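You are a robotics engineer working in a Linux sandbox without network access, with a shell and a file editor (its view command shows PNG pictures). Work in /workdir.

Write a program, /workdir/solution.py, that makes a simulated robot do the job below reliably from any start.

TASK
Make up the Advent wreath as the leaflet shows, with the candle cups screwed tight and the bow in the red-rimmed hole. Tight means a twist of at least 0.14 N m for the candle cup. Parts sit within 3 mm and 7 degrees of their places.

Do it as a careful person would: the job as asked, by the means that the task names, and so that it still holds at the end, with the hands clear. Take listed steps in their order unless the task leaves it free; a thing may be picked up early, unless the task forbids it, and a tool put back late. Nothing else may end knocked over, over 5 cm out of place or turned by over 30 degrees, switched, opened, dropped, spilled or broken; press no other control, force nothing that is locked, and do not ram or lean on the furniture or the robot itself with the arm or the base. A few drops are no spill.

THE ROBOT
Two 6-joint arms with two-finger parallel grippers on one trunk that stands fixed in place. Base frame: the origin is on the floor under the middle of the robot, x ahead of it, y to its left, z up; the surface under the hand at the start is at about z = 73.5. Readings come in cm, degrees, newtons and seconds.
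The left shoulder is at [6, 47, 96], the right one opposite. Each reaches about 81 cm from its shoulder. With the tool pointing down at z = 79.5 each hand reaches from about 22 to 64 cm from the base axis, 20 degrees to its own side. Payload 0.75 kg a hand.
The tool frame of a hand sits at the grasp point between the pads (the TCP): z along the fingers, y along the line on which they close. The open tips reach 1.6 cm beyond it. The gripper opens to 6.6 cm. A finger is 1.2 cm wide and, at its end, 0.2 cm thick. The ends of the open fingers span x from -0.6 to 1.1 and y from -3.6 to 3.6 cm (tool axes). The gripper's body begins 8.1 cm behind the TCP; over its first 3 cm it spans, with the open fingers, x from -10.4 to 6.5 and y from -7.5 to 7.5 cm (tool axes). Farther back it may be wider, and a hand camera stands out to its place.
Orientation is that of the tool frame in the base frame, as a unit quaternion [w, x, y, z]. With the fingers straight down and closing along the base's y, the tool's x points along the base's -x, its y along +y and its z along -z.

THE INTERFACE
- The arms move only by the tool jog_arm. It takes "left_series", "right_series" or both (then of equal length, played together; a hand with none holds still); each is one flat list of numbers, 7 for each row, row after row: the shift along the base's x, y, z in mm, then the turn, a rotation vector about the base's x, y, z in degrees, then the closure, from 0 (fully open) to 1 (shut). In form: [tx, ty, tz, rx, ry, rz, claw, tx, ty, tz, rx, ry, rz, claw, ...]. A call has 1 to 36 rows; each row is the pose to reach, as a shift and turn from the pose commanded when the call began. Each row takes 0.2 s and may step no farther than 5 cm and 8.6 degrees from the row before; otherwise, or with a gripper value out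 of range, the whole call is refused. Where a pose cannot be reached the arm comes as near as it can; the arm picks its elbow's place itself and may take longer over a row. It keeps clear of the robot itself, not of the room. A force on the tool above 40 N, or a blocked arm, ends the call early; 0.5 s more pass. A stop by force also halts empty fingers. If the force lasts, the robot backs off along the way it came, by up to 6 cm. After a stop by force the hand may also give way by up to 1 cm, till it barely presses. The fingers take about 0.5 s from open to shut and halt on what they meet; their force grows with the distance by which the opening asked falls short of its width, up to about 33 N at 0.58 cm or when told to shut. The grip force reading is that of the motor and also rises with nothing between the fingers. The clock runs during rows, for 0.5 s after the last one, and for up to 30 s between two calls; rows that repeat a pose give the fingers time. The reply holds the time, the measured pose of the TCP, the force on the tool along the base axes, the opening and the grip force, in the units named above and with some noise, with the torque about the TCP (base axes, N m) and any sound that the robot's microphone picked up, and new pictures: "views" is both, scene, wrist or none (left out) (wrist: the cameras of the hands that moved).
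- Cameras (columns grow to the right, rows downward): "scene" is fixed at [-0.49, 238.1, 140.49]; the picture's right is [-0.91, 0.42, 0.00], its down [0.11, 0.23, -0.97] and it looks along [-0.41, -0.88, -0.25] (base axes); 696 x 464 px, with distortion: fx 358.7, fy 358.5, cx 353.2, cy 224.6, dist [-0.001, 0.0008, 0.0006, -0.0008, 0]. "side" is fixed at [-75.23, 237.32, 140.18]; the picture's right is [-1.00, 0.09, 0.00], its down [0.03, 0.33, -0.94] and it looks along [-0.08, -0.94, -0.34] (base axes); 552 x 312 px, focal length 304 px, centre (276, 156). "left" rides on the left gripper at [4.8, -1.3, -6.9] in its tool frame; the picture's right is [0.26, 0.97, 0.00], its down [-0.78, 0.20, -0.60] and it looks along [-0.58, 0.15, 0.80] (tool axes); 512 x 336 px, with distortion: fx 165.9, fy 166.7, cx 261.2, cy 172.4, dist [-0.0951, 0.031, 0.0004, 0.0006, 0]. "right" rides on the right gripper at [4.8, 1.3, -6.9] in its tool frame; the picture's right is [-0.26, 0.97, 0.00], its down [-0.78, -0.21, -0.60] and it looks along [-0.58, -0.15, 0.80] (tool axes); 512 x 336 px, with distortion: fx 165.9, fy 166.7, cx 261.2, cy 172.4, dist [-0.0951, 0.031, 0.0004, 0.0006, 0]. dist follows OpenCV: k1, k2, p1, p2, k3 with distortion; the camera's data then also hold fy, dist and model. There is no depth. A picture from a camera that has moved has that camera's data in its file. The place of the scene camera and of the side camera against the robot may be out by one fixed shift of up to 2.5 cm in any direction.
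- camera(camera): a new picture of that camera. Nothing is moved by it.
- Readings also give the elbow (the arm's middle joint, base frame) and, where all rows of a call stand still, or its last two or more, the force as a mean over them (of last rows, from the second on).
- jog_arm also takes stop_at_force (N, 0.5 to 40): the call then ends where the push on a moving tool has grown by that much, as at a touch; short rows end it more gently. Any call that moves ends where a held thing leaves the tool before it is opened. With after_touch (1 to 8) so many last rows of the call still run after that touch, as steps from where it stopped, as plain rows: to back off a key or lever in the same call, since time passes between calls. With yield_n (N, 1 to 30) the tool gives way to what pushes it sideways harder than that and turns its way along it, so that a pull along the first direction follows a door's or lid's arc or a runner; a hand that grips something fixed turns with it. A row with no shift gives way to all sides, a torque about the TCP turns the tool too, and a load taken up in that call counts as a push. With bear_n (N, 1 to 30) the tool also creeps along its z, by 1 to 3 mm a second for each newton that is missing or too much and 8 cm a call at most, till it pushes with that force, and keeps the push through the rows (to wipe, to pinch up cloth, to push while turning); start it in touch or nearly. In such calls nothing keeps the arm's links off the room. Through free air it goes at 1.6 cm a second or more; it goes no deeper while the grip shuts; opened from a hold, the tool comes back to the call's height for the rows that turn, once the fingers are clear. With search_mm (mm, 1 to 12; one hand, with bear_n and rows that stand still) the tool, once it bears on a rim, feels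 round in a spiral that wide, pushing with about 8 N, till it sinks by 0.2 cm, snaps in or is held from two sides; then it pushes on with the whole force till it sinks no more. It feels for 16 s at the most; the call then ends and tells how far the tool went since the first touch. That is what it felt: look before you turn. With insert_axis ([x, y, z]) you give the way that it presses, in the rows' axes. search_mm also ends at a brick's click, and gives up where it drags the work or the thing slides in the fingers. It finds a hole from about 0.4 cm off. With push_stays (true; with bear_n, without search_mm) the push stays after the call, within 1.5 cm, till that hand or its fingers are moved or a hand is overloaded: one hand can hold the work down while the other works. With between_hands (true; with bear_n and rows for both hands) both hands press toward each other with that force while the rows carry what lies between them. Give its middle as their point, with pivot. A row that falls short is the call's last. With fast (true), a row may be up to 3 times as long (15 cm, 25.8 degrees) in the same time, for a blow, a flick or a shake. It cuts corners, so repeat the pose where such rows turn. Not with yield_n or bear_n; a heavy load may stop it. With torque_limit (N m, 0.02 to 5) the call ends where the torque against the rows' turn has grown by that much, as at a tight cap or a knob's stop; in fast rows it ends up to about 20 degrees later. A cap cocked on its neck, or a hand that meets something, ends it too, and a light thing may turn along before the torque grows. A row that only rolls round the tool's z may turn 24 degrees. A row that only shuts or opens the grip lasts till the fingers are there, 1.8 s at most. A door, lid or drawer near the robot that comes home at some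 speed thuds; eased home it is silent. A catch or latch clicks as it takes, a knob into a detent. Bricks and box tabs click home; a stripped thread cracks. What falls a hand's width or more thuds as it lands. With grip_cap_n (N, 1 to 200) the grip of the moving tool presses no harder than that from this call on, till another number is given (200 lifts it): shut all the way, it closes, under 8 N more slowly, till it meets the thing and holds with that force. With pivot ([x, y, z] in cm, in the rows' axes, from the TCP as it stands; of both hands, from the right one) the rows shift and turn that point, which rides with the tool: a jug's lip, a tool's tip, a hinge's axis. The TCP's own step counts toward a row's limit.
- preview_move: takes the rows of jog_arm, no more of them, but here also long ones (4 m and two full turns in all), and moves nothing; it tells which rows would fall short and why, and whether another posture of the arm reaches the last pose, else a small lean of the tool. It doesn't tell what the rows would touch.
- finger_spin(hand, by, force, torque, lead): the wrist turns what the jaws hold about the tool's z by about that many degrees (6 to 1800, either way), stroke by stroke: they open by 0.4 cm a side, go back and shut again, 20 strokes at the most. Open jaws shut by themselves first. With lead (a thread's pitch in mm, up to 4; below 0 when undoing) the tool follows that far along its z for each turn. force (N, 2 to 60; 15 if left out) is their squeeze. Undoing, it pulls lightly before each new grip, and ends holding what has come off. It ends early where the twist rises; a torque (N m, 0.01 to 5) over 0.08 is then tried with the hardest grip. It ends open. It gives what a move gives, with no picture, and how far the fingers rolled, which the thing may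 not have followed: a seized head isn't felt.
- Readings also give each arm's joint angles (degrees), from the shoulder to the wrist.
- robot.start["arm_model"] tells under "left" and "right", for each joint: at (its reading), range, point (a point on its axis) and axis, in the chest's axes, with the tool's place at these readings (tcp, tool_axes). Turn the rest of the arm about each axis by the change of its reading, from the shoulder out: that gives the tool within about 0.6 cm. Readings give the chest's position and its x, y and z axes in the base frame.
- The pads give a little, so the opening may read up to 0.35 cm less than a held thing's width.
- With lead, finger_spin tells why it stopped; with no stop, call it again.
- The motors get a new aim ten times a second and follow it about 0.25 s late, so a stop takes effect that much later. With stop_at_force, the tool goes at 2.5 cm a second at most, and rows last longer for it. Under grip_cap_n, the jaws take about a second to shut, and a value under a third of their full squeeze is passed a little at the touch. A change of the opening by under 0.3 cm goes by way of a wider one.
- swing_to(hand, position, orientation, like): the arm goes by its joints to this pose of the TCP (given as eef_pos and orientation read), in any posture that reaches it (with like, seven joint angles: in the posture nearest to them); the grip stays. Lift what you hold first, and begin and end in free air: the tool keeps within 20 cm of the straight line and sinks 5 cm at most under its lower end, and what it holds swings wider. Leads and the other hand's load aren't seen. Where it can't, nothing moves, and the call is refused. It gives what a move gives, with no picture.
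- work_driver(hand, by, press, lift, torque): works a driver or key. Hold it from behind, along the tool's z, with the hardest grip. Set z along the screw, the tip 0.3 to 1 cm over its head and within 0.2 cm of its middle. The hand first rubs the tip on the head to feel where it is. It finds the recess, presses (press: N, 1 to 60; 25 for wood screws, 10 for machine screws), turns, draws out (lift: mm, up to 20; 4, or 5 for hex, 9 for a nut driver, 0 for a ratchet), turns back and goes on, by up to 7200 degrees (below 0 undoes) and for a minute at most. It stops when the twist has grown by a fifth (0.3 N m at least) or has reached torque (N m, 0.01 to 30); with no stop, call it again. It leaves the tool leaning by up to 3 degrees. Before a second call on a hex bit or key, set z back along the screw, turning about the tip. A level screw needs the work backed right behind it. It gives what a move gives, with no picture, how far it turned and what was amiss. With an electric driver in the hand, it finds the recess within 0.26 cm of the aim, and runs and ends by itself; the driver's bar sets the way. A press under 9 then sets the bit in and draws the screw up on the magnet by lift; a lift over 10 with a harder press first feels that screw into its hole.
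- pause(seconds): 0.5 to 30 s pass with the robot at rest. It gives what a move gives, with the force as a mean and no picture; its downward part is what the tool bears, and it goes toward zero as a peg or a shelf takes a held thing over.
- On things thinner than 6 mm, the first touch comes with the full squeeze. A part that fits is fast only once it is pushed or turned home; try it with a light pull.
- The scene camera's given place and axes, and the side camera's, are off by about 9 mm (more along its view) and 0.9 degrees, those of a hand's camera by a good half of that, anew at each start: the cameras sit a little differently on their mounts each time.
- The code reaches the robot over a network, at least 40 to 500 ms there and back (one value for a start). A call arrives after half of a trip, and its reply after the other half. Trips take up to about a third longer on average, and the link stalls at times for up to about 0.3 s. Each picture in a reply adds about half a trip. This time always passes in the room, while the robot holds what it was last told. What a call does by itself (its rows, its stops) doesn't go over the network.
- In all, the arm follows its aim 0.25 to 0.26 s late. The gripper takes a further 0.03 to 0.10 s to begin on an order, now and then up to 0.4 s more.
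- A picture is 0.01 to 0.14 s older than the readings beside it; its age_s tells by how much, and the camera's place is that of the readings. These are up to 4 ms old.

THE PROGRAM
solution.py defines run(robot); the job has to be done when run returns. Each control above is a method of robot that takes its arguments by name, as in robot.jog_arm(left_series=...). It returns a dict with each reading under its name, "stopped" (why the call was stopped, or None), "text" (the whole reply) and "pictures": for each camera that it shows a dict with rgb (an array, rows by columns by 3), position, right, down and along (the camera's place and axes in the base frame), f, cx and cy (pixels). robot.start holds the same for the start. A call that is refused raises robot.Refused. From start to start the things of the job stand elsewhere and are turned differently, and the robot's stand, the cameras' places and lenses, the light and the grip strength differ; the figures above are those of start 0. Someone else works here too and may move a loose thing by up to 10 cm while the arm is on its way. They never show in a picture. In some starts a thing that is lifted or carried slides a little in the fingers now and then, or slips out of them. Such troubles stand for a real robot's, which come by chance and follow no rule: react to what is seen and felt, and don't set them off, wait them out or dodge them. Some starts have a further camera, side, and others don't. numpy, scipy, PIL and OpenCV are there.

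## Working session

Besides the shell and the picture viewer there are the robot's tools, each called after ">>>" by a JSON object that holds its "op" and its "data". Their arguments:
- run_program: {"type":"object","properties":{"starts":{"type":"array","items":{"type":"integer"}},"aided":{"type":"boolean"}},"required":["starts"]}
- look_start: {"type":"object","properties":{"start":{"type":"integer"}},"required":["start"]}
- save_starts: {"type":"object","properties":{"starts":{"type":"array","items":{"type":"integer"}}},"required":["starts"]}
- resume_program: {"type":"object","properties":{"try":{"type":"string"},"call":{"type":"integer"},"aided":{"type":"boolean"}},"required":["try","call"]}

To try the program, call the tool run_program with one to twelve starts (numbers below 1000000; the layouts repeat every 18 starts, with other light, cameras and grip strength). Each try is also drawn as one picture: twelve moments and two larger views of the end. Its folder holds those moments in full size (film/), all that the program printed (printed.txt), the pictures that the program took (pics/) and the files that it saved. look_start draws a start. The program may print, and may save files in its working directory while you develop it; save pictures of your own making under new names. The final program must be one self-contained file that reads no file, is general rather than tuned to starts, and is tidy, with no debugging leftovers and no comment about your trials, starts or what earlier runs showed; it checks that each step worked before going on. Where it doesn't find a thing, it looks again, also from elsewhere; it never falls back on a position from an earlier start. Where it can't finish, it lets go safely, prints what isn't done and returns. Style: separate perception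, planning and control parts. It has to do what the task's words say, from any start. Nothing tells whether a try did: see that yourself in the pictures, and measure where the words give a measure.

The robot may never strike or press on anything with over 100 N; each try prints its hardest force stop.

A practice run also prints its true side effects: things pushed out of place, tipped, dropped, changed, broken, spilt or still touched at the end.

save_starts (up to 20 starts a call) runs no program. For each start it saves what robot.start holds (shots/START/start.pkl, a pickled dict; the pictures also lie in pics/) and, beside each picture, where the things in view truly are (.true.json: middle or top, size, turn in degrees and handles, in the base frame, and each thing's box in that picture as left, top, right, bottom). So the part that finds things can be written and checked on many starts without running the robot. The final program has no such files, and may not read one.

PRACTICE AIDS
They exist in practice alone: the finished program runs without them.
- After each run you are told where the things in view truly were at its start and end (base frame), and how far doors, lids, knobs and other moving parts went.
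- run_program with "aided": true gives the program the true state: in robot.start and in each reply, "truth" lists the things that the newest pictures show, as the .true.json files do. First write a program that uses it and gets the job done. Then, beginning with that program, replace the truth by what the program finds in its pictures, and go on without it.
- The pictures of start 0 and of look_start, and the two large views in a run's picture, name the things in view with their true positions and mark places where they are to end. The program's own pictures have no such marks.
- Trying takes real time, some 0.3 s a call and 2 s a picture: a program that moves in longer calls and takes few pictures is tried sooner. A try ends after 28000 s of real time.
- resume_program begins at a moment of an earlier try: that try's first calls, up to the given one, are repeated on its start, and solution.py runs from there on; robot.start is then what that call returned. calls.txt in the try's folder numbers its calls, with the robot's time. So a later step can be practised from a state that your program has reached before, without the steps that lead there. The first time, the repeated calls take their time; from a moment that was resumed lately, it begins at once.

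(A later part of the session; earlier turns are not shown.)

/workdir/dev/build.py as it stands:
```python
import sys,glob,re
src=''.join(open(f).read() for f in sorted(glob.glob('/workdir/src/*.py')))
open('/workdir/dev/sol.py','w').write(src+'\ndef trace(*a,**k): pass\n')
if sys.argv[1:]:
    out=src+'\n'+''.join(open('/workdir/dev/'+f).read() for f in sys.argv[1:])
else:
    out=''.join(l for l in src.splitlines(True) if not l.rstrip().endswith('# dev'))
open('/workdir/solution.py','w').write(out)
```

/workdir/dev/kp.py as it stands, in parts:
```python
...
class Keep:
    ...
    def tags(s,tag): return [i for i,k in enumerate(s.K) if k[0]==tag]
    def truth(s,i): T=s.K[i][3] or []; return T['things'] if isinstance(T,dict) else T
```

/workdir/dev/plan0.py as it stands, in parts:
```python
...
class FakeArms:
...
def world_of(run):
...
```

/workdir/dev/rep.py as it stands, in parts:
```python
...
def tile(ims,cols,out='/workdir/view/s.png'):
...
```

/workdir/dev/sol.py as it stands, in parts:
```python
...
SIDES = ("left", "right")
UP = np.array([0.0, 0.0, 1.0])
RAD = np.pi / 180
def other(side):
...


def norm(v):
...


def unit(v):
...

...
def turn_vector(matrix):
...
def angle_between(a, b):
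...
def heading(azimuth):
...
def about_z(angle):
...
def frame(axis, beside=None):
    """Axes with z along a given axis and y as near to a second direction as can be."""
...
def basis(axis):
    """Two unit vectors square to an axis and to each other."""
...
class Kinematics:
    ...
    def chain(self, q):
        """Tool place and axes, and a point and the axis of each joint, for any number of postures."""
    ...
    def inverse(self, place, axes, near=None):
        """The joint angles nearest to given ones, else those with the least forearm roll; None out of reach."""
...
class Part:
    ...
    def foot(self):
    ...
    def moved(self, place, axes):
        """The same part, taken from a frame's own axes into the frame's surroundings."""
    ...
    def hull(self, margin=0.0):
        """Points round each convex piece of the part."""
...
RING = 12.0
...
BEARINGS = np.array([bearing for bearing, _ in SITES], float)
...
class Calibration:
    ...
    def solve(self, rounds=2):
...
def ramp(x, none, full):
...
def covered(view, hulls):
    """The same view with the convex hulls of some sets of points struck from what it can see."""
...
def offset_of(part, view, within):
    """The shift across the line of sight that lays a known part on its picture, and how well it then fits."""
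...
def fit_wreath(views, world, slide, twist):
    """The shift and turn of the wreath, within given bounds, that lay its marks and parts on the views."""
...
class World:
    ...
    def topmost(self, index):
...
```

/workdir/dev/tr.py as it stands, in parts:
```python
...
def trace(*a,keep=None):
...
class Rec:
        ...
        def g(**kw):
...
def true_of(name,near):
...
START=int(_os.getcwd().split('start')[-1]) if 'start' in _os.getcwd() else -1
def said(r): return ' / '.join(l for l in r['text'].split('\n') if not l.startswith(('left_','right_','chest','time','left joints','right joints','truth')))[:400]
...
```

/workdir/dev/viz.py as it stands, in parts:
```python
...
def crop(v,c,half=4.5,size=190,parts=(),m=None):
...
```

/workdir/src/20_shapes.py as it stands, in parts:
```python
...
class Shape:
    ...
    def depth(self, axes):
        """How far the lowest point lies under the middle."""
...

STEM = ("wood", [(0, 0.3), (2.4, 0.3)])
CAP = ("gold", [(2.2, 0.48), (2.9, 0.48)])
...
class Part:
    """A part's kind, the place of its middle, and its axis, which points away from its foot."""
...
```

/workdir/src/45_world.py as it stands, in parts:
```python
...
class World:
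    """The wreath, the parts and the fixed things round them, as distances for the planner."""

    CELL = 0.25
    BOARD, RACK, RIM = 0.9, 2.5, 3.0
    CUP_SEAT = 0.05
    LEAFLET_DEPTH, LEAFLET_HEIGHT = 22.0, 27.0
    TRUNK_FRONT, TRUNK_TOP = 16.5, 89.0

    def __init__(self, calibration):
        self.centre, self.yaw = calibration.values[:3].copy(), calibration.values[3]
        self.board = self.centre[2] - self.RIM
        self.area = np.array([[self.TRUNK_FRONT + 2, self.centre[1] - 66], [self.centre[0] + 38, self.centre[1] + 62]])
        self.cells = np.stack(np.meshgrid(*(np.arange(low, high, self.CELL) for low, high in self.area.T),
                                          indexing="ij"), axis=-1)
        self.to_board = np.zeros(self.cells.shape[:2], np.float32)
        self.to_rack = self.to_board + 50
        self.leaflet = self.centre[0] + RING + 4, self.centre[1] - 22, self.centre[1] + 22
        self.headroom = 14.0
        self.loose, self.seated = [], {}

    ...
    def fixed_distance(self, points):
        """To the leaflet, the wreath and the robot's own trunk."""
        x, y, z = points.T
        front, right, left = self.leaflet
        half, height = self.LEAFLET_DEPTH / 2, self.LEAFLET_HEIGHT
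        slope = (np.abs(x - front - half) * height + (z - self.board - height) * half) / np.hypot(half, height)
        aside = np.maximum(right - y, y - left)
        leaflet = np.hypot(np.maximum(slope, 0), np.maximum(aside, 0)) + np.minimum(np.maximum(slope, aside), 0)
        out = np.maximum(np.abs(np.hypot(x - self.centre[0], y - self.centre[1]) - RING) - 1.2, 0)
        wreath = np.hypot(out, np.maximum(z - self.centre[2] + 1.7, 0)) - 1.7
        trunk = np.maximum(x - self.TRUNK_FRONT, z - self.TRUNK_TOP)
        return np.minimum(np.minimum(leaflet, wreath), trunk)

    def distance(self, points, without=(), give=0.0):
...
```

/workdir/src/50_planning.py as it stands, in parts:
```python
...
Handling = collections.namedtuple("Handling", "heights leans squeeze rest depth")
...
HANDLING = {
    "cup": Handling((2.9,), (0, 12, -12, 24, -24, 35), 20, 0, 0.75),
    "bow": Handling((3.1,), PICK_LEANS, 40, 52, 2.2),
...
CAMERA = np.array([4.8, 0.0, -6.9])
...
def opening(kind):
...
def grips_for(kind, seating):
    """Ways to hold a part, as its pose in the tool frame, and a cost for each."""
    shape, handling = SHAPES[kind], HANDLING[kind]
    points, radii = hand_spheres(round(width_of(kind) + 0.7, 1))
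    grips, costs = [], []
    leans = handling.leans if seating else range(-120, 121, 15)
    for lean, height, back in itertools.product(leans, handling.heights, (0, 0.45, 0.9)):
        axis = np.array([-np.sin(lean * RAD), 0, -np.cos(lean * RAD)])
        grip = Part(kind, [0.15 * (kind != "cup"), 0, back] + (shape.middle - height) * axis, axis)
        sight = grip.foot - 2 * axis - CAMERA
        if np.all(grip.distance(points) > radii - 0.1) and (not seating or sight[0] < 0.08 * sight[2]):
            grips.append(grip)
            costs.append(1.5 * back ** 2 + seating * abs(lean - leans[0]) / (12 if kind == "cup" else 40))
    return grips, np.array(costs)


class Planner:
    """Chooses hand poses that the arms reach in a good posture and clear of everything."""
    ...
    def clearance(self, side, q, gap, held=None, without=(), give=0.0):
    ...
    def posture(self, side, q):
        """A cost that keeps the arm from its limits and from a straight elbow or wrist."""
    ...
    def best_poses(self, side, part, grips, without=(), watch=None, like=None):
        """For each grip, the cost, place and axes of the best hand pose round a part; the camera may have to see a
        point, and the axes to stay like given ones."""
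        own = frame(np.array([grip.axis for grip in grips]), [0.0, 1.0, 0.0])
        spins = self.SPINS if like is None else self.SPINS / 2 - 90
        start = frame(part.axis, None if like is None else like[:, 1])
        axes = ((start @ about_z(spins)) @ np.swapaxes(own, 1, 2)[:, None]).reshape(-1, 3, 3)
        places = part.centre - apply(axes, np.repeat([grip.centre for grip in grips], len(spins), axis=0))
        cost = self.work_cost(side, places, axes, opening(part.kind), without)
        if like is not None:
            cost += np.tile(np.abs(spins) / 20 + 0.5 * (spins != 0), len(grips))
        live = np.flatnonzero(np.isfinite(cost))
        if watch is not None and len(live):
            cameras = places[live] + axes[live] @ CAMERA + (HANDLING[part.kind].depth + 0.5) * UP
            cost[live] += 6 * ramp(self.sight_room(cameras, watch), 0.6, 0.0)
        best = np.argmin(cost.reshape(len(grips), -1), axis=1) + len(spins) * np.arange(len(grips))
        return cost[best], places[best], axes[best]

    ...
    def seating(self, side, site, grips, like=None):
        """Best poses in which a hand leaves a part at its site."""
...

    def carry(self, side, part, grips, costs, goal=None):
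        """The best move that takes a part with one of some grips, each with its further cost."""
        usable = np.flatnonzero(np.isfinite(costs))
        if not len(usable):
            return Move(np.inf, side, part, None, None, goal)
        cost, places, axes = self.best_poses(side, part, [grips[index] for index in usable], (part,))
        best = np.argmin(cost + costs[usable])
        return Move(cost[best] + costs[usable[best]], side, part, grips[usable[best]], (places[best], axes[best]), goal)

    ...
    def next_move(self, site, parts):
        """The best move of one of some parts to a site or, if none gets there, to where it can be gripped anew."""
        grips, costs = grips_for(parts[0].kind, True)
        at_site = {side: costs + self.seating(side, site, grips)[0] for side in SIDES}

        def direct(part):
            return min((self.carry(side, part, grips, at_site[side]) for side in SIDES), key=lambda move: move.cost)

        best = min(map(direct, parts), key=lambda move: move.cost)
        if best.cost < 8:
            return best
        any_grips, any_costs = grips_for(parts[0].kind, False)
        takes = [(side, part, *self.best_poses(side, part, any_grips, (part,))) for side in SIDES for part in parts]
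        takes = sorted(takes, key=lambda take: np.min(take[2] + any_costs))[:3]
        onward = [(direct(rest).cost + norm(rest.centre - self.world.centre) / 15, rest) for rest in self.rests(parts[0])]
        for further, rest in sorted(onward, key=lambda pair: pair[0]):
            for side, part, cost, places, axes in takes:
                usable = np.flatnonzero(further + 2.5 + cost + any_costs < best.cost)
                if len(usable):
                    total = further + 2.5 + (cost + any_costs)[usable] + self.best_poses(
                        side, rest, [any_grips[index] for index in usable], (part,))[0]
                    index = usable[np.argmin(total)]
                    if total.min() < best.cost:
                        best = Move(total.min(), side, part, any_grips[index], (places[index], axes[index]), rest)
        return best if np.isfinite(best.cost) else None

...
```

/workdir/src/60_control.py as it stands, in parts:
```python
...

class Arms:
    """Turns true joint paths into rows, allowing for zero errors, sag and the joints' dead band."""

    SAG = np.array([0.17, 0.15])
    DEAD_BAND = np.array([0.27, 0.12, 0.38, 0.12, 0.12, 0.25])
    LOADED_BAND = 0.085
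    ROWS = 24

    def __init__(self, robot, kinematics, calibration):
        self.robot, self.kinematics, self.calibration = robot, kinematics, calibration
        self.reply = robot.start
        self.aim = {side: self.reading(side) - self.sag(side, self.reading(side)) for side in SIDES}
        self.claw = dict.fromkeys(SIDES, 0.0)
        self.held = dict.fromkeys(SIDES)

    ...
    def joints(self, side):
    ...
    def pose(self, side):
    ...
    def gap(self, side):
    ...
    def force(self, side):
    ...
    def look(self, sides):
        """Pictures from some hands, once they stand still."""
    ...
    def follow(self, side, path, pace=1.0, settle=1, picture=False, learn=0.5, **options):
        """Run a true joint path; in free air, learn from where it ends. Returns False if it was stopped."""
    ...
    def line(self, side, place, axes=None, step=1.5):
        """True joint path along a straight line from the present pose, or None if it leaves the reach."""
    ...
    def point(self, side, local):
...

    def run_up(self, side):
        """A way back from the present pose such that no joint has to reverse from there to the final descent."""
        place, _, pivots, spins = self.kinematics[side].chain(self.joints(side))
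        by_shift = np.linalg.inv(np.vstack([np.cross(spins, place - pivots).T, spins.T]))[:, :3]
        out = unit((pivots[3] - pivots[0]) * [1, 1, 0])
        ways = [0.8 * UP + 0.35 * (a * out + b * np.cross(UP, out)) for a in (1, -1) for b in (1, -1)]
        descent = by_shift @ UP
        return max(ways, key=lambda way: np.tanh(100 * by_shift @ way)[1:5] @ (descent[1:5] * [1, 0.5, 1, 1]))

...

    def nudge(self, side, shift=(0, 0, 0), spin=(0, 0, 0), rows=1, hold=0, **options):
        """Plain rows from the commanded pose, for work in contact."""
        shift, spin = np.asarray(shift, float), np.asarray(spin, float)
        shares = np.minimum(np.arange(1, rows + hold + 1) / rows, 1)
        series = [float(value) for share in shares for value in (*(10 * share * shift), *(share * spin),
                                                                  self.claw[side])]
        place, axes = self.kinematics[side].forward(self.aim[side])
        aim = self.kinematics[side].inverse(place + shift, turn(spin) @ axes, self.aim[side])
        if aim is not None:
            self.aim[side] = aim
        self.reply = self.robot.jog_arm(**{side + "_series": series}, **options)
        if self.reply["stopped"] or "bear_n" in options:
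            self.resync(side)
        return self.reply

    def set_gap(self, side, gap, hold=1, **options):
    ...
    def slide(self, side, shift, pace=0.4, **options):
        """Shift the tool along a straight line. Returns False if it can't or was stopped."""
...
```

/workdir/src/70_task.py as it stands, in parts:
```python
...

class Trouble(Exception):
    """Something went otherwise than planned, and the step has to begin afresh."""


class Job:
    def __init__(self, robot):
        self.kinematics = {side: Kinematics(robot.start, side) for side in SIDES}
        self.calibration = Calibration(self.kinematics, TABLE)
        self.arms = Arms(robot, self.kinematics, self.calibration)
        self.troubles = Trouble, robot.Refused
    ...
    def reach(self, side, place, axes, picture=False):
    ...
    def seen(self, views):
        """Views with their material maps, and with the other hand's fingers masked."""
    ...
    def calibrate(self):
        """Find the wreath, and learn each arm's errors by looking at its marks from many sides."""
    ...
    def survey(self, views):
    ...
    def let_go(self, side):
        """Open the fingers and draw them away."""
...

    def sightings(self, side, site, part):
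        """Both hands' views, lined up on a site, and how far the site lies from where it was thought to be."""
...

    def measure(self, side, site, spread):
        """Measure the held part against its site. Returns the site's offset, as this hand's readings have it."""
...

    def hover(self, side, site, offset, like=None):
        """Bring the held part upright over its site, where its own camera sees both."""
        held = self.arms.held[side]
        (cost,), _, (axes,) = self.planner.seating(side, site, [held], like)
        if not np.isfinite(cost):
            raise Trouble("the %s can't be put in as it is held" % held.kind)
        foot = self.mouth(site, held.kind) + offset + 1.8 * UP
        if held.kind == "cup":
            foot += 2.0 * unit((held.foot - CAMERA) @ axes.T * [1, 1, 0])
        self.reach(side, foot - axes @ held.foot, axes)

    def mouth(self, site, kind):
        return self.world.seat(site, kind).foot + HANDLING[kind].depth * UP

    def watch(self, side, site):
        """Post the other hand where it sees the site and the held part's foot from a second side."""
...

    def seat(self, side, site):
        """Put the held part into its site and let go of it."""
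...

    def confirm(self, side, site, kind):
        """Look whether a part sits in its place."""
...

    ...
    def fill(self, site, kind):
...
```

View /workdir/view/s.png

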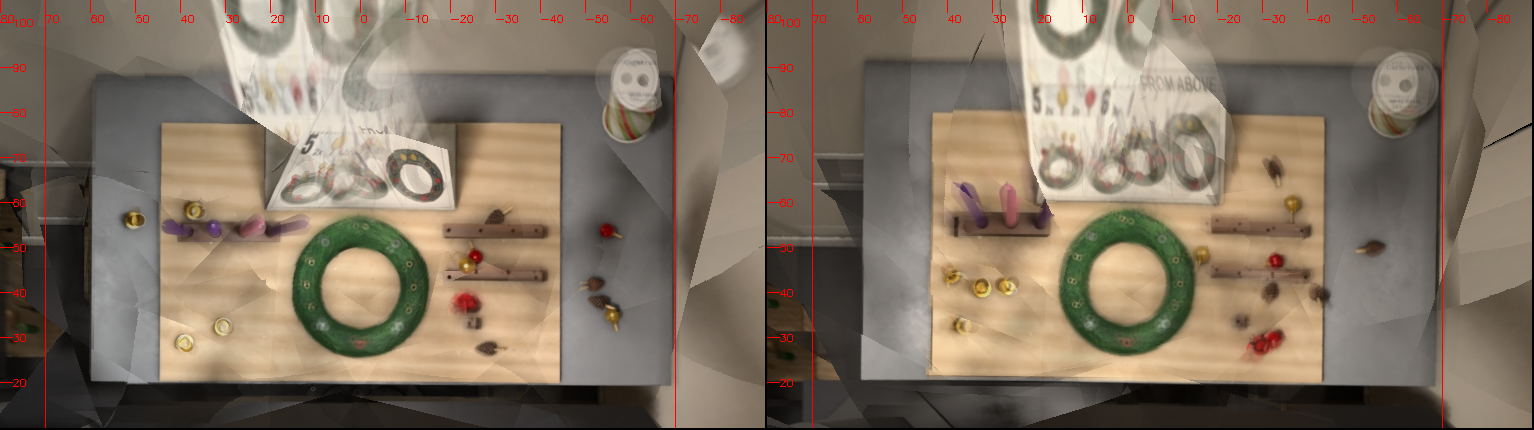

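```bash
cd /workdir/dev
python3 - <<'E'
from kp import *
import time
K=Keep('020_start3'); V,w=K[0]; c0=w.centre.copy(); print(c0,w.yaw); w.seated={5:['cup']}
ims=[]
for i in K.tags('site')[4:]:
    (own,far),target,part,shifts,pose=K[i]; site=int(np.argmin([norm((c0+RING*heading(b)-target.centre)[:2]) for b in BEARINGS]))
    if site==9: w.seated={5:['cup'],0:['bow']}
    vs=[covered(v,part.hull(0.12)) for v in (own,far)]
    t0=time.time(); s,t=fit_wreath(vs,w,1.2,4); w.centre=w.centre+s; w.yaw+=t; t1=time.time()
    tg=w.topmost(site); r=[offset_of(tg,v,0.5) for v in vs]
    print(i,site,w.centre-c0,'%.1f'%w.yaw,'h %.1f'%(part.foot[2]-tg.centre[2]),r[0][0],r[1][0],'%.2f %.2f'%(r[0][1],r[1][1]),'%.1fs'%(t1-t0),[ (t['centre'],t['yaw']) for t in K.truth(i) if 'ring' in t['name']])
    if len(ims)<24 and i%4==1: ims+=[crop(v,tg.centre+0.7*UP,2.2,210,[tg.moved(x[0],np.eye(3))]) for v,x in zip(vs,r)]
tile(ims,8)
E
```

```text
[40.85  0.53 77.32] 0.9572690924595617
17 0 [0.46 0.71 0.  ] -2.3 h 1.9 [ 0.05 -0.   -0.02] [-0.01 -0.03  0.03] 0.91 0.73 0.4s [([41.6, 0.7, 76.3], -93.0)]
19 0 [0.47 0.63 0.  ] -2.4 h 1.7 [ 0.08  0.   -0.04] [-0.02  0.02  0.02] 0.78 0.68 0.2s [([41.6, 0.7, 76.3], -93.0)]
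21 0 [0.58 0.65 0.  ] -1.9 h 0.6 [0.04 0.02 0.01] [-0.05  0.18  0.01] 0.63 0.70 0.2s [([41.6, 0.7, 76.3], -93.0)]
23 0 [0.52 0.66 0.  ] -2.1 h 1.5 [ 0.02  0.   -0.  ] [-0.03  0.07  0.02] 0.84 0.68 0.2s [([41.6, 0.7, 76.3], -93.0)]
25 0 [0.52 0.67 0.  ] -2.2 h 1.8 [ 0.02 -0.   -0.02] [-0.03  0.06  0.02] 0.82 0.65 0.2s [([41.6, 0.7, 76.3], -93.0)]
27 0 [0.5 0.6 0. ] -2.2 h 0.5 [ 0.06  0.01 -0.02] [-0.01  0.08 -0.01] 0.70 0.66 0.2s [([41.6, 0.7, 76.3], -93.0)]
29 0 [0.5  0.65 0.  ] -2.2 h 0.8 [ 0.06  0.01 -0.01] [-0.02  0.06  0.01] 0.82 0.66 0.3s [([41.6, 0.7, 76.3], -93.0)]
31 0 [0.52 0.6  0.  ] -2.1 h 0.5 [ 0.04  0.   -0.03] [-0.03  0.13  0.  ] 0.71 0.67 0.2s [([41.6, 0.7, 76.3], -93.0)]
33 0 [0.53 0.69 0.  ] -2.1 h 1.1 [ 0.03 -0.   -0.02] [-0.03  0.08  0.01] 0.74 0.67 0.2s [([41.6, 0.7, 76.3], -93.0)]
35 0 [0.46 0.62 0.  ] -2.3 h 2.1 [0.03 0.01 0.01] [-0.01  0.04 -0.01] 0.90 0.70 0.3s [([41.6, 0.7, 76.3], -93.0)]
37 0 [0.53 0.64 0.  ] -2.0 h 0.4 [ 0.02  0.   -0.01] [-0.03  0.13 -0.  ] 0.62 0.68 0.2s [([41.6, 0.7, 76.3], -93.0)]
39 0 [0.49 0.63 0.  ] -2.2 h 0.9 [ 0.05  0.01 -0.01] [-0.02  0.07  0.01] 0.84 0.66 0.2s [([41.6, 0.7, 76.3], -93.0)]
44 0 [0.45 0.65 0.  ] -2.3 h 1.8 [ 0.06  0.01 -0.01] [ 0.    0.01 -0.01] 0.92 0.70 0.2s [([41.6, 0.7, 76.3], -93.0)]
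46 0 [0.41 0.62 0.  ] -2.5 h 0.4 [ 0.11  0.01 -0.06] [ 0.    0.07 -0.06] 0.61 0.67 0.2s [([41.6, 0.7, 76.3], -93.0)]
48 0 [0.45 0.65 0.  ] -2.3 h 0.9 [ 0.08  0.   -0.04] [ 0.02  0.01 -0.03] 0.72 0.69 0.2s [([41.6, 0.7, 76.3], -93.0)]
50 0 [0.38 0.65 0.  ] -2.6 h 0.5 [ 0.18  0.01 -0.09] [ 0.03  0.   -0.04] 0.60 0.70 0.4s [([41.6, 0.7, 76.3], -93.0)]
52 0 [0.34 0.61 0.  ] -2.8 h 0.6 [ 0.18  0.03 -0.06] [ 0.06  0.   -0.09] 0.59 0.68 0.3s [([41.6, 0.7, 76.3], -93.0)]
54 0 [0.36 0.63 0.  ] -2.7 h 0.4 [ 0.15  0.02 -0.07] [-0.    0.1  -0.08] 0.51 0.64 0.2s [([41.6, 0.7, 76.3], -93.0)]
56 0 [0.41 0.65 0.  ] -2.5 h 1.1 [ 0.11  0.01 -0.03] [ 0.02 -0.03 -0.  ] 0.87 0.69 0.2s [([41.6, 0.7, 76.3], -93.0)]
58 0 [0.45 0.68 0.  ] -2.3 h 0.5 [ 0.07  0.01 -0.03] [ 0.    0.03 -0.03] 0.60 0.69 0.2s [([41.6, 0.7, 76.3], -93.0)]
63 9 [0.39 0.66 0.  ] -1.8 h 1.9 [0.08 0.04 0.01] [-0.08 -0.01  0.07] 0.96 0.93 0.3s []
65 9 [0.42 0.65 0.  ] -1.9 h 0.6 [0.09 0.04 0.03] [-0.09  0.05 -0.01] 0.90 0.85 0.3s [([41.6, 0.7, 76.3], -93.0)]
67 9 [0.41 0.66 0.  ] -1.9 h 0.9 [ 0.06  0.04 -0.01] [-0.12  0.03  0.03] 0.90 0.90 0.3s [([41.6, 0.7, 76.3], -93.0)]
69 9 [0.4  0.66 0.  ] -1.7 h 0.5 [0.08 0.04 0.02] [-0.11  0.09 -0.05] 0.89 0.77 0.3s [([41.6, 0.7, 76.3], -93.0)]
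```

View /workdir/view/s.png

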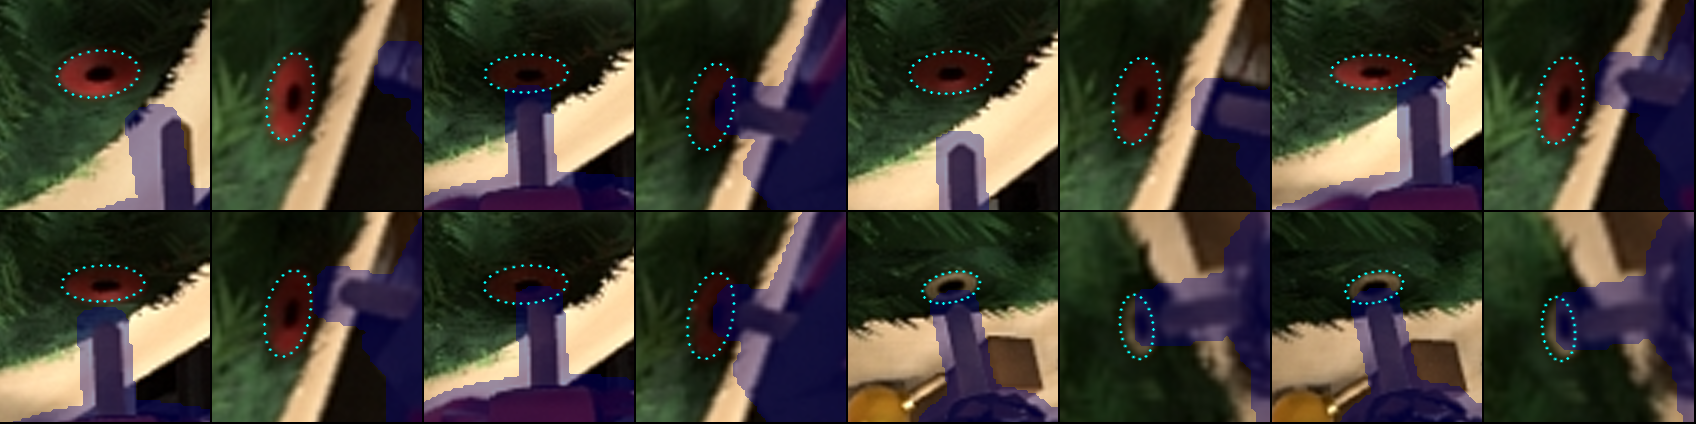

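```bash
cd /workdir/dev; python3 - <<'E'
from kp import *
K=Keep('020_start3'); ims=[]
for i in (18,20,26,36,64,68):
    V,f=K[i]
    for v in V:
        v.clear[:]=1
        ims+=[crop(v,f.foot+0.6*f.axis,1.6,270),]
ims2=[]
for i in (26,64,68):
    V,f=K[i]
    for v in V:
        v.clear[:]=1
        ims2+=[crop(v,f.foot+0.6*f.axis,1.6,270,[f]),]
tile(ims+ims2,6)
E
```

```text
(no output)
```

View /workdir/view/s.png

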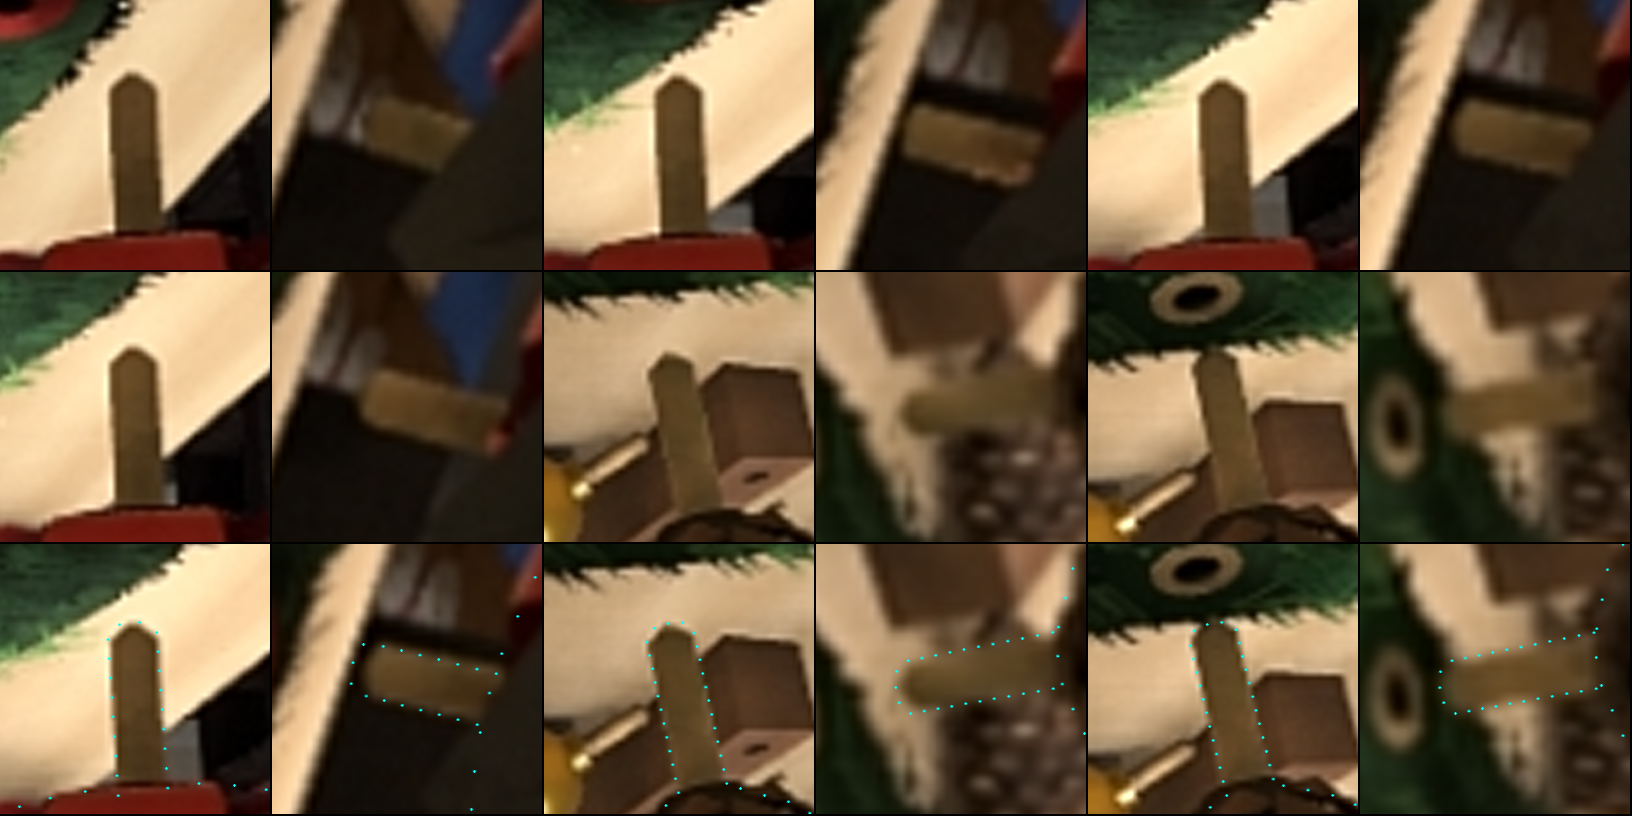

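```bash
cd /workdir/src; python3 - <<'E'
import re
def sub(f,a,b,n=1):
    s=open(f).read(); assert s.count(a)>=1,(f,a); open(f,'w').write(s.replace(a,b) if n==0 else s.replace(a,b,n))
def cut(f,a,b,new=''):
    s=open(f).read(); i=s.index(a); j=s.index(b,i) if b else len(s); open(f,'w').write(s[:i]+new+s[j:])
sub('20_shapes.py','STEM = ("wood", [(0, 0.3), (2.4, 0.3)])','STEM = ("wood", [(0, 0.05), (0.22, 0.285), (2.4, 0.285)])')
sub('45_world.py','    TRUNK_FRONT, TRUNK_TOP = 16.5, 89.0\n','    TRUNK_FRONT, TRUNK_TOP = 16.5, 89.0\n    TABLE_DEPTH, TABLE_WIDTH = 46.0, 68.0\n')
sub('45_world.py','        self.headroom = 14.0\n','        self.corner = self.centre[:2] + [self.TABLE_DEPTH, -self.TABLE_WIDTH]\n        self.headroom = 14.0\n')
sub('45_world.py','"""To the leaflet, the wreath and the robot\'s own trunk."""','"""To the leaflet, the wreath, the robot\'s trunk, the walls and the spool in their corner."""')
sub('45_world.py','        return np.minimum(np.minimum(leaflet, wreath), trunk)\n','''        back, side = self.corner[0] - x, y - self.corner[1]
        spool = np.maximum(np.hypot(back - 9, side - 9) - 7.5, z - self.board - 8)
        return np.min([leaflet, wreath, trunk, back, side, spool], axis=0)
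''')
# planning
cut('50_planning.py','    "cup": Handling(','    "bow"','    "cup": Handling((2.15, 2.35, 2.55), (0, 10, -10, 18, -18, 26, -26), 20, 0, 0.75),\n')
sub('50_planning.py','''    for lean, height, back in itertools.product(leans, handling.heights, (0, 0.45, 0.9)):
        axis = np.array([-np.sin(lean * RAD), 0, -np.cos(lean * RAD)])
        grip = Part(kind, [0.15 * (kind != "cup"), 0, back] + (shape.middle - height) * axis, axis)
''','''    pads = [(0, 0, 1.0)] if kind == "cup" else [(0.15, 0, back) for back in (0, 0.45, 0.9)]
    for lean, height, pad in itertools.product(leans, handling.heights, pads):
        axis = np.array([-np.sin(lean * RAD), 0, -np.cos(lean * RAD)])
        grip = Part(kind, pad + (shape.middle - height) * axis, axis)
''')
sub('50_planning.py','''            costs.append(1.5 * back ** 2 + seating * abs(lean - leans[0]) / (12 if kind == "cup" else 40))''','''            costs.append(1.5 * (pad[2] - pads[0][2]) ** 2 + (height - handling.heights[0]) / (1 if kind == "cup" else 6)
                         + seating * abs(lean - leans[0]) / (10 if kind == "cup" else 40))''')
sub('50_planning.py','''        live = np.flatnonzero(np.isfinite(cost))
        if watch is not None and len(live):''','''        elif watch is not None and part.kind == "cup":
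            free = np.isfinite(cost).reshape(len(grips), -1)
            sweep = sum(np.cumprod([np.roll(free, way * step, axis=1) for step in (1, 2, 3)], axis=0).sum(axis=0)
                        for way in (1, -1))
            cost += 5 * ramp(sweep.ravel(), 6, 2)
        live = np.flatnonzero(np.isfinite(cost))
        if watch is not None and len(live):''')
sub('50_planning.py','        if best.cost < 8:','        if best.cost < (3.5 if parts[0].kind == "cup" else 8):')
sub('50_planning.py','    def carry(self,','''    def sweep(self, side, pivot, local, axes):
        """Between which turns about the vertical through a pivot a hand best works, its local point on the pivot."""
        spins = np.arange(-180, 181, 5)
        turned = about_z(spins) @ axes
        q = self.joints(side, pivot - turned @ local, turned)
        cost = self.posture(side, q)
        cost[:-1][np.abs(np.diff(q, axis=0)).max(axis=1) > 25] = np.inf
        live = np.flatnonzero(np.isfinite(cost))
        cost[live[self.clearance(side, q[live], opening("cup")) < 0]] = np.inf
        cost[spins == 0] = min(cost[spins == 0], 2)
        runs, _ = ndimage.label(np.isfinite(cost))
        usable = np.flatnonzero(runs == runs[spins == 0])
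        count = min(len(usable), 27)
        first = np.argmin(np.convolve(cost[usable] + np.abs(spins[usable]) / 200, np.ones(count), "valid"))
        return spins[usable[first]], spins[usable[first + count - 1]]

    def carry(self,''')
# control
cut('60_control.py','    def run_up(self','    def nudge(self')
open('60_control.py','a').write('''

class Plumb:
    """Lands a held part's foot on a spot. Each joint always arrives from one side, so errors repeat and are learnt."""

    BACK_OFF = np.array([0.5, 0.4, 0.5, 0.7, 0.5, 0.7])

    def __init__(self, arms, side, axes):
        self.arms, self.side, self.axes = arms, side, axes
        self.error, self.rehearsals = np.zeros(3), 0
        place, _, pivots, spins = arms.kinematics[side].chain(arms.joints(side))
        rising = np.linalg.solve(np.vstack([np.cross(spins, place - pivots).T, spins.T]), np.r_[UP, 0, 0, 0])
        self.back_off = np.copysign(self.BACK_OFF, rising)

    def foot(self):
        return self.arms.point(self.side, self.arms.held[self.side].foot)

    def down(self, goal, run):
        """Postures that bring the foot straight down onto a goal."""
        place, q = goal - self.error - self.axes @ self.arms.held[self.side].foot, self.arms.joints(self.side)
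        path = [self.arms.kinematics[self.side].inverse(place + height * UP, self.axes, q)
                for height in np.linspace(run, 0, 1 + int(np.ceil(run / 0.3)))]
        if any(posture is None for posture in path):
            raise Trouble("out of reach")
        return path

    def land(self, goal, run):
        """Rise, back off and come down the last run to a goal. Returns how far from it the foot ends."""
        arms, side = self.arms, self.side
        rise = arms.line(side, arms.pose(side)[0] + max(goal[2] + run - self.foot()[2], 0.1) * UP, step=0.7) or []
        path = self.down(goal, run)
        if not arms.follow(side, rise + 2 * [path[0] + self.back_off] + path, learn=0):
            raise Trouble(arms.reply["stopped"])
        return self.foot() - goal

    def rehearse(self, goal, run):
        miss = self.land(goal, run)
        self.rehearsals += 1
        self.error += miss * max(0.6, 1 / self.rehearsals)
        return miss

    def press(self, depth):
        """Go on down by a depth. Returns how far the foot followed."""
        before = self.foot()
        self.arms.nudge(self.side, -depth * UP, rows=int(np.ceil(depth / 0.2)), hold=1)
        return before[2] - self.foot()[2]


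class Screwing:
    """Turns a cup clockwise stroke by stroke, learning to keep the fingers on its axis."""

    RUN_IN, RISE, PUSH = 8.0, 0.5, 0.2

    def __init__(self, arms, side, pivot, local, span):
        self.arms, self.side, self.pivot, self.local = arms, side, pivot, local
        self.axes = arms.pose(side)[1]
        self.ends = np.array([span[0], span[1] - self.RUN_IN])
        self.errors = np.zeros((2, 3))

    def angle(self):
        return turn_vector(self.arms.pose(self.side)[1] @ self.axes.T)[2]

    def miss(self):
        return self.arms.point(self.side, self.local) - self.pivot

    def path(self, angles, heights, step):
        """Postures through some angles and heights."""
        stations = np.r_[0, np.cumsum(np.maximum(np.ceil(np.abs(np.diff(angles)) / step), 1))]
        path, q = [], self.arms.joints(self.side)
        for station in np.arange(stations[-1]) + 1:
            angle, height = np.interp(station, stations, angles), np.interp(station, stations, heights)
            error = [np.interp(angle, self.ends, column) for column in self.errors.T]
            axes = about_z(angle) @ self.axes
            q = self.arms.kinematics[self.side].inverse(self.pivot + height * UP - error - axes @ self.local, axes, q)
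            if q is None:
                raise Trouble("out of reach")
            path.append(q)
        return path

    def wind_back(self):
        """Let go, swing back, and grip anew."""
        arms, side, start = self.arms, self.side, self.ends[1]
        arms.set_gap(side, opening("cup"), hold=0)
        for _ in range(3):
            now = self.angle()
            path = self.path([now, now, start + self.RUN_IN, start], [0, self.RISE, self.RISE, 0], 7.5)
            path.insert(-2, path[-3])
            if not arms.follow(side, path, learn=0):
                raise Trouble(arms.reply["stopped"])
            miss = self.miss()
            self.errors += 0.8 * miss
            trace("      back", miss, arms.force(side))  # dev
            if norm(miss) < 0.2:
                break
        arms.set_gap(side, 0, hold=0)

    def turn(self, torque, most=360.0, step=4.0):
        """One stroke. Returns how far it turned, and whether the twist ended it."""
        arms, side, start = self.arms, self.side, self.angle()
        path = self.path([start, max(self.ends[0], start - most)], [-self.PUSH / 2, -self.PUSH], step)
        ran = arms.follow(side, path, settle=0, learn=0, torque_limit=torque)
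        if ran and most > 90:
            self.errors[0, :2] += 0.6 * self.miss()[:2]
        return start - self.angle(), not ran
''')
sub('60_control.py','class Arms:','''class Trouble(Exception):
    """Something went otherwise than planned, and the step has to begin afresh."""


class Arms:''')
sub('60_control.py','    ROWS = 24','    ROWS = 36')
cut('70_task.py','class Trouble(','class Job:')
cut('70_task.py','    def sightings(self','    def measure(self','''    def track(self, views, slide=1.2, twist=4.0):
        """Follow the wreath, which slides on the board when it is worked on."""
        shift, turned = fit_wreath(views, self.world, slide, twist)
        self.world.centre, self.world.yaw = self.world.centre + shift, self.world.yaw + turned

    def sightings(self, side, site, part):
        """Both hands' views, lined up on a site, and how far the site lies from where it was thought to be."""
        views = self.seen(self.arms.look(SIDES))
        own, far = views[side], views[other(side)]
        masked = [covered(view, part.hull(0.12)) for view in (own, far)]
        self.track(masked)
        target = self.world.topmost(site)
        shifts, fits = zip(*(offset_of(target, view, 0.5) for view in masked))
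        trace("    site", shifts[0], shifts[1], np.round(fits, 2), self.world.centre, self.world.yaw, keep=([own, far], target, part, shifts, self.arms.pose(side)))  # dev
        if min(fits) < 0.2:
            return None, None
        sight, far_sight = (unit(target.centre - view.place) for view in (own, far))
        across = np.vstack([basis(far_sight), UP])
        offset = shifts[0] + sight * np.linalg.lstsq(
            across @ sight[:, None], across @ (shifts[1] - shifts[0]) - [0, 0, shifts[1][2]], rcond=None)[0]
        far.place = far.place + basis(far_sight).T @ basis(far_sight) @ (offset - shifts[1])
        return [own, far], offset

''')
cut('70_task.py','    def hover(self','    def mouth(self','''    def hover(self, side, site, offset, like=None):
        """Bring the held part upright over its site. Returns the plumb that lowers it from there."""
        held = self.arms.held[side]
        (cost,), _, (axes,) = self.planner.seating(side, site, [held], like)
        if not np.isfinite(cost):
            raise Trouble("the %s can't be put in as it is held" % held.kind)
        self.reach(side, self.lookout(site, held, axes) + offset + 0.6 * UP - axes @ held.foot, axes)
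        return Plumb(self.arms, side, axes)

    def lookout(self, site, held, axes):
        """Where a part's foot waits so that its own hand's camera sees the site."""
        aside = 2.0 * unit(axes @ (held.foot - CAMERA) * [1, 1, 0]) * (held.kind == "cup")
        return self.mouth(site, held.kind) + 1.4 * UP + aside

''')
cut('70_task.py','    def seat(self','    def confirm(self','''    def line_up(self, side, site, plumb, offset, spread):
        """Hold the part upright over its site and measure both. Returns the plumb and the site's offset."""
        arms = self.arms
        for _ in range(5):
            plumb.rehearse(self.lookout(site, arms.held[side], plumb.axes) + offset, 0.6)
            offset, spread = self.measure(side, site, spread), 0.4
            if angle_between(plumb.axes @ arms.held[side].axis, UP) < 3.0:
                return plumb, offset
            plumb = self.hover(side, site, offset, plumb.axes)
        raise Trouble("the %s won't stay upright in the fingers" % arms.held[side].kind)

    def seat(self, side, site):
        """Put the held part into its site and let go of it."""
        kind = self.arms.held[side].kind
        plumb, offset = self.hover(side, site, 0), 0
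        self.watch(side, site)
        for attempt in range(12):
            plumb, offset = self.line_up(side, site, plumb, offset, 0.4 if attempt else 0.8)
            mouth = self.mouth(site, kind) + offset
            if self.enter(plumb, mouth):
                break
        else:
            raise Trouble("the %s won't go in" % kind)
        if kind == "cup":
            self.screw(side, mouth)
        self.let_go(side)
        return self.confirm(side, site, kind)

    def enter(self, plumb, mouth):
        """Lower a part into its mouth; False if it stands on the rim."""
        for _ in range(3):
            miss = plumb.rehearse(mouth + 0.25 * UP, 1.5)
            trace("    dry", 10 * miss)  # dev
            if norm(miss) < 0.1:
                break
        miss = plumb.land(mouth - 0.3 * UP, 2.05)
        followed = plumb.press(0.25)
        trace("    peck", 10 * miss, 10 * followed, 10 * (plumb.foot() - mouth))  # dev
        return plumb.foot()[2] < mouth[2] - 0.4

    def screw(self, side, mouth):
        pass

''')
E
cat > ../dev/x3.py <<'E'
def picks(job,steps,count=14):
    arms=job.arms; job.survey(job.calibrate())
    def seat(self,side,site):
        kind=arms.held[side].kind; plumb,offset=self.hover(side,site,0),0; self.watch(side,site); rng=np.random.default_rng(START)
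        for k in range(count+12):
            plumb,offset=self.line_up(side,site,plumb,offset,0.4 if k else 0.8); mouth=self.mouth(site,kind)+offset
            d=heading(rng.uniform(0,360))*[0,0.12,0,0.2][k%4]*(k<count); dry=[]
            for _ in range(3):
                dry.append(10*plumb.rehearse(mouth+d+0.25*UP,1.5))
                if norm(dry[-1])<1: break
            F0=arms.force(side); plumb.land(mouth+d-0.3*UP,2.05); own=frame(UP,plumb.axes[:,1]); a=10*(plumb.foot()-mouth)@own; F1=arms.force(side)
            plumb.press(0.25); b=10*(plumb.foot()-mouth)@own; F2=arms.force(side)
            trace('PECK',kind,'aim',10*d@own,'dry',len(dry),dry[-1]@own,'a',a,'b',b,'Fz',np.array([F0[2],F1[2],F2[2]]))
            if k>=count and b[2]<-4: break
        for j in range(9):
            f=plumb.press(0.3); trace('    in',10*(plumb.foot()-mouth)@own,arms.force(side),said(arms.reply))
            if f<0.1 and plumb.foot()[2]<mouth[2]-1.5 and j>6: break
        arms.look([other(side)]); name={'gold':'gold','red':'red b'}.get(kind,kind); trace('    true',true_of(name,mouth),true_of('ring',mouth))
        plumb.press(0.4); trace('    in',10*(plumb.foot()-mouth)@own,arms.force(side),said(arms.reply))
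        arms.slide(side,0.8*UP,0.1,learn=0);arms.look([other(side)]); trace('    pulled',10*(plumb.foot()-mouth)@own,arms.force(side),true_of(name,mouth),true_of('ring',mouth))
        arms.slide(side,-0.9*UP,0.1,learn=0)
        self.let_go(side); r=self.confirm(side,site,kind); trace('    true',true_of(name,mouth)); return r
    Job.seat=seat
    for site,kind in steps: job.fill(site,kind)
def cups(job,sites,then=()):
    arms=job.arms; job.survey(job.calibrate())
    def screw(self,side,mouth):
        held=arms.held[side]; grips,_=grips_for('cup',True); g=min(grips,key=lambda g:angle_between(g.axis,held.axis))
        local=np.array([0,0,1.0]); height=(local-g.foot)@g.axis; pivot=arms.point(side,held.foot); pivot[2]=mouth[2]-0.5+height
        span=self.planner.sweep(side,pivot,local,arms.pose(side)[1]); S=Screwing(arms,side,pivot,local,span); trace('    span',span,'lean',angle_between(g.axis,-UP),height,S.miss(),arms.joints(side))
        def st(tag):
            T=arms.reply[side+'_wrist_torque']; F=arms.force(side); m=S.miss(); arms.look([other(side)]); trace('    ',tag,m,F,T,arms.gap(side),true_of('cup',mouth),true_of('ring',mouth))
        st('start'); total=0
        for k in range(22):
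            S.wind_back(); gap=arms.gap(side); a,stop=S.turn(0.12); total+=a; st('turned %d %d %s'%(a,total,stop))
            if stop: break
        for k in range(6):
            if S.angle()<S.ends[0]+8: S.wind_back()
            arms.follow(side,S.path([S.angle(),S.angle()-3],[-0.1,-0.1],1.5),settle=3,learn=0); st('more %.1f'%S.angle())
    Job.screw=screw
    for site in sites: job.fill(site,'cup')
    for site,kind in then: job.fill(site,kind)
def exp(job):
    {3:lambda j:cups(j,[1]),1:lambda j:cups(j,[12]),2:lambda j:cups(j,[5]),4:lambda j:cups(j,[8]),
     5:lambda j:picks(j,[(0,'bow')]),6:lambda j:picks(j,[(9,'cone')]),7:lambda j:picks(j,[(7,'gold')]),8:lambda j:picks(j,[(10,'red')]),9:lambda j:picks(j,[(2,'cone')])}[START](job)
E
cd ../dev; python3 build.py tr.py x3.py; python3 - <<'E'
from plan0 import *
for run in ('012_start4','012_start16'):
    kin,cal,w=world_of(run); w.corner=w.centre[:2]+[46,-68]; P=Planner(FakeArms(kin,cal),w); print(w.centre)
    print([(round(np.arctan2(-g.axis[0],-g.axis[2])/RAD),round(float(c),2)) for g,c in zip(*grips_for('cup',True))])
    for site in (8,5,12,1):
        parts=[p for p in w.loose if p.kind=='cup']; t0=time.time(); m=P.next_move(site,parts)
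        if m.goal is not None: print('relay',m.cost); m=P.next_move(site,[m.goal])
        (c,),(p,),(a,)=P.seating(m.side,site,[m.grip]); loc=np.array([0,0,1.])
        print(site,m.side,round(m.cost,1),round(np.arctan2(-m.grip.axis[0],-m.grip.axis[2])/RAD),P.sweep(m.side,p+a@loc,loc,a),P.joints(m.side,p,a),round(time.time()-t0,1))
E
```

```text
   MISSING purple [53.6, 36.8, 81.2] 0
   extra [('cup', array([40.59, 36.76, 77.04]), np.float64(0.79)), ('purple', array([57.13, 37.21, 81.36]), np.float64(0.66))] minq 0.5
[41.51  4.44 77.72]
[(0, 0.0), (0, 0.2), (0, 0.4), (10, 1.0), (10, 1.2), (10, 1.4), (-10, 1.0), (-10, 1.2), (-10, 1.4), (18, 1.8), (18, 2.0), (18, 2.2), (-18, 1.8), (-18, 2.0), (-18, 2.2), (26, 2.6), (26, 2.8), (26, 3.0), (-26, 2.6), (-26, 2.8), (-26, 3.0)]
relay 4.366401322128105
8 right 1.8 18 (np.int64(-60), np.int64(60)) [44.23 50.16 60.91  0.3  50.94 -0.92] 0.8
5 left 0.0 0 (np.int64(-65), np.int64(65)) [37.78 51.6  56.01  0.   72.39 37.78] 0.2
12 left 0.2 0 (np.int64(-65), np.int64(65)) [62.15 56.69 46.03  0.   77.28 62.15] 0.3
1 left 0.0 0 (np.int64(-65), np.int64(65)) [51.38 29.11 98.78  0.   52.11 51.38] 0.3
[ 40.75 -10.07  78.02]
[(0, 0.0), (0, 0.2), (0, 0.4), (10, 1.0), (10, 1.2), (10, 1.4), (-10, 1.0), (-10, 1.2), (-10, 1.4), (18, 1.8), (18, 2.0), (18, 2.2), (-18, 1.8), (-18, 2.0), (-18, 2.2), (26, 2.6), (26, 2.8), (26, 3.0), (-26, 2.6), (-26, 2.8), (-26, 3.0)]
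relay 2.9092761124426936
8 right 0.0 0 (np.int64(-65), np.int64(65)) [33.32 42.29 73.38  0.   64.33 33.32] 0.6
relay 4.832643959376356
5 right 1.9 18 (np.int64(-45), np.int64(50)) [46.44 53.27 54.19 -0.55 54.55  1.69] 0.6
relay 2.9092761124426936
12 right 0.0 0 (np.int64(-65), np.int64(65)) [ 47.47  21.95 110.92   0.    47.14  47.47] 0.6
1 left 0.3 0 (np.int64(-65), np.int64(65)) [61.48 49.84 58.82  0.   71.33 61.48] 0.2
```

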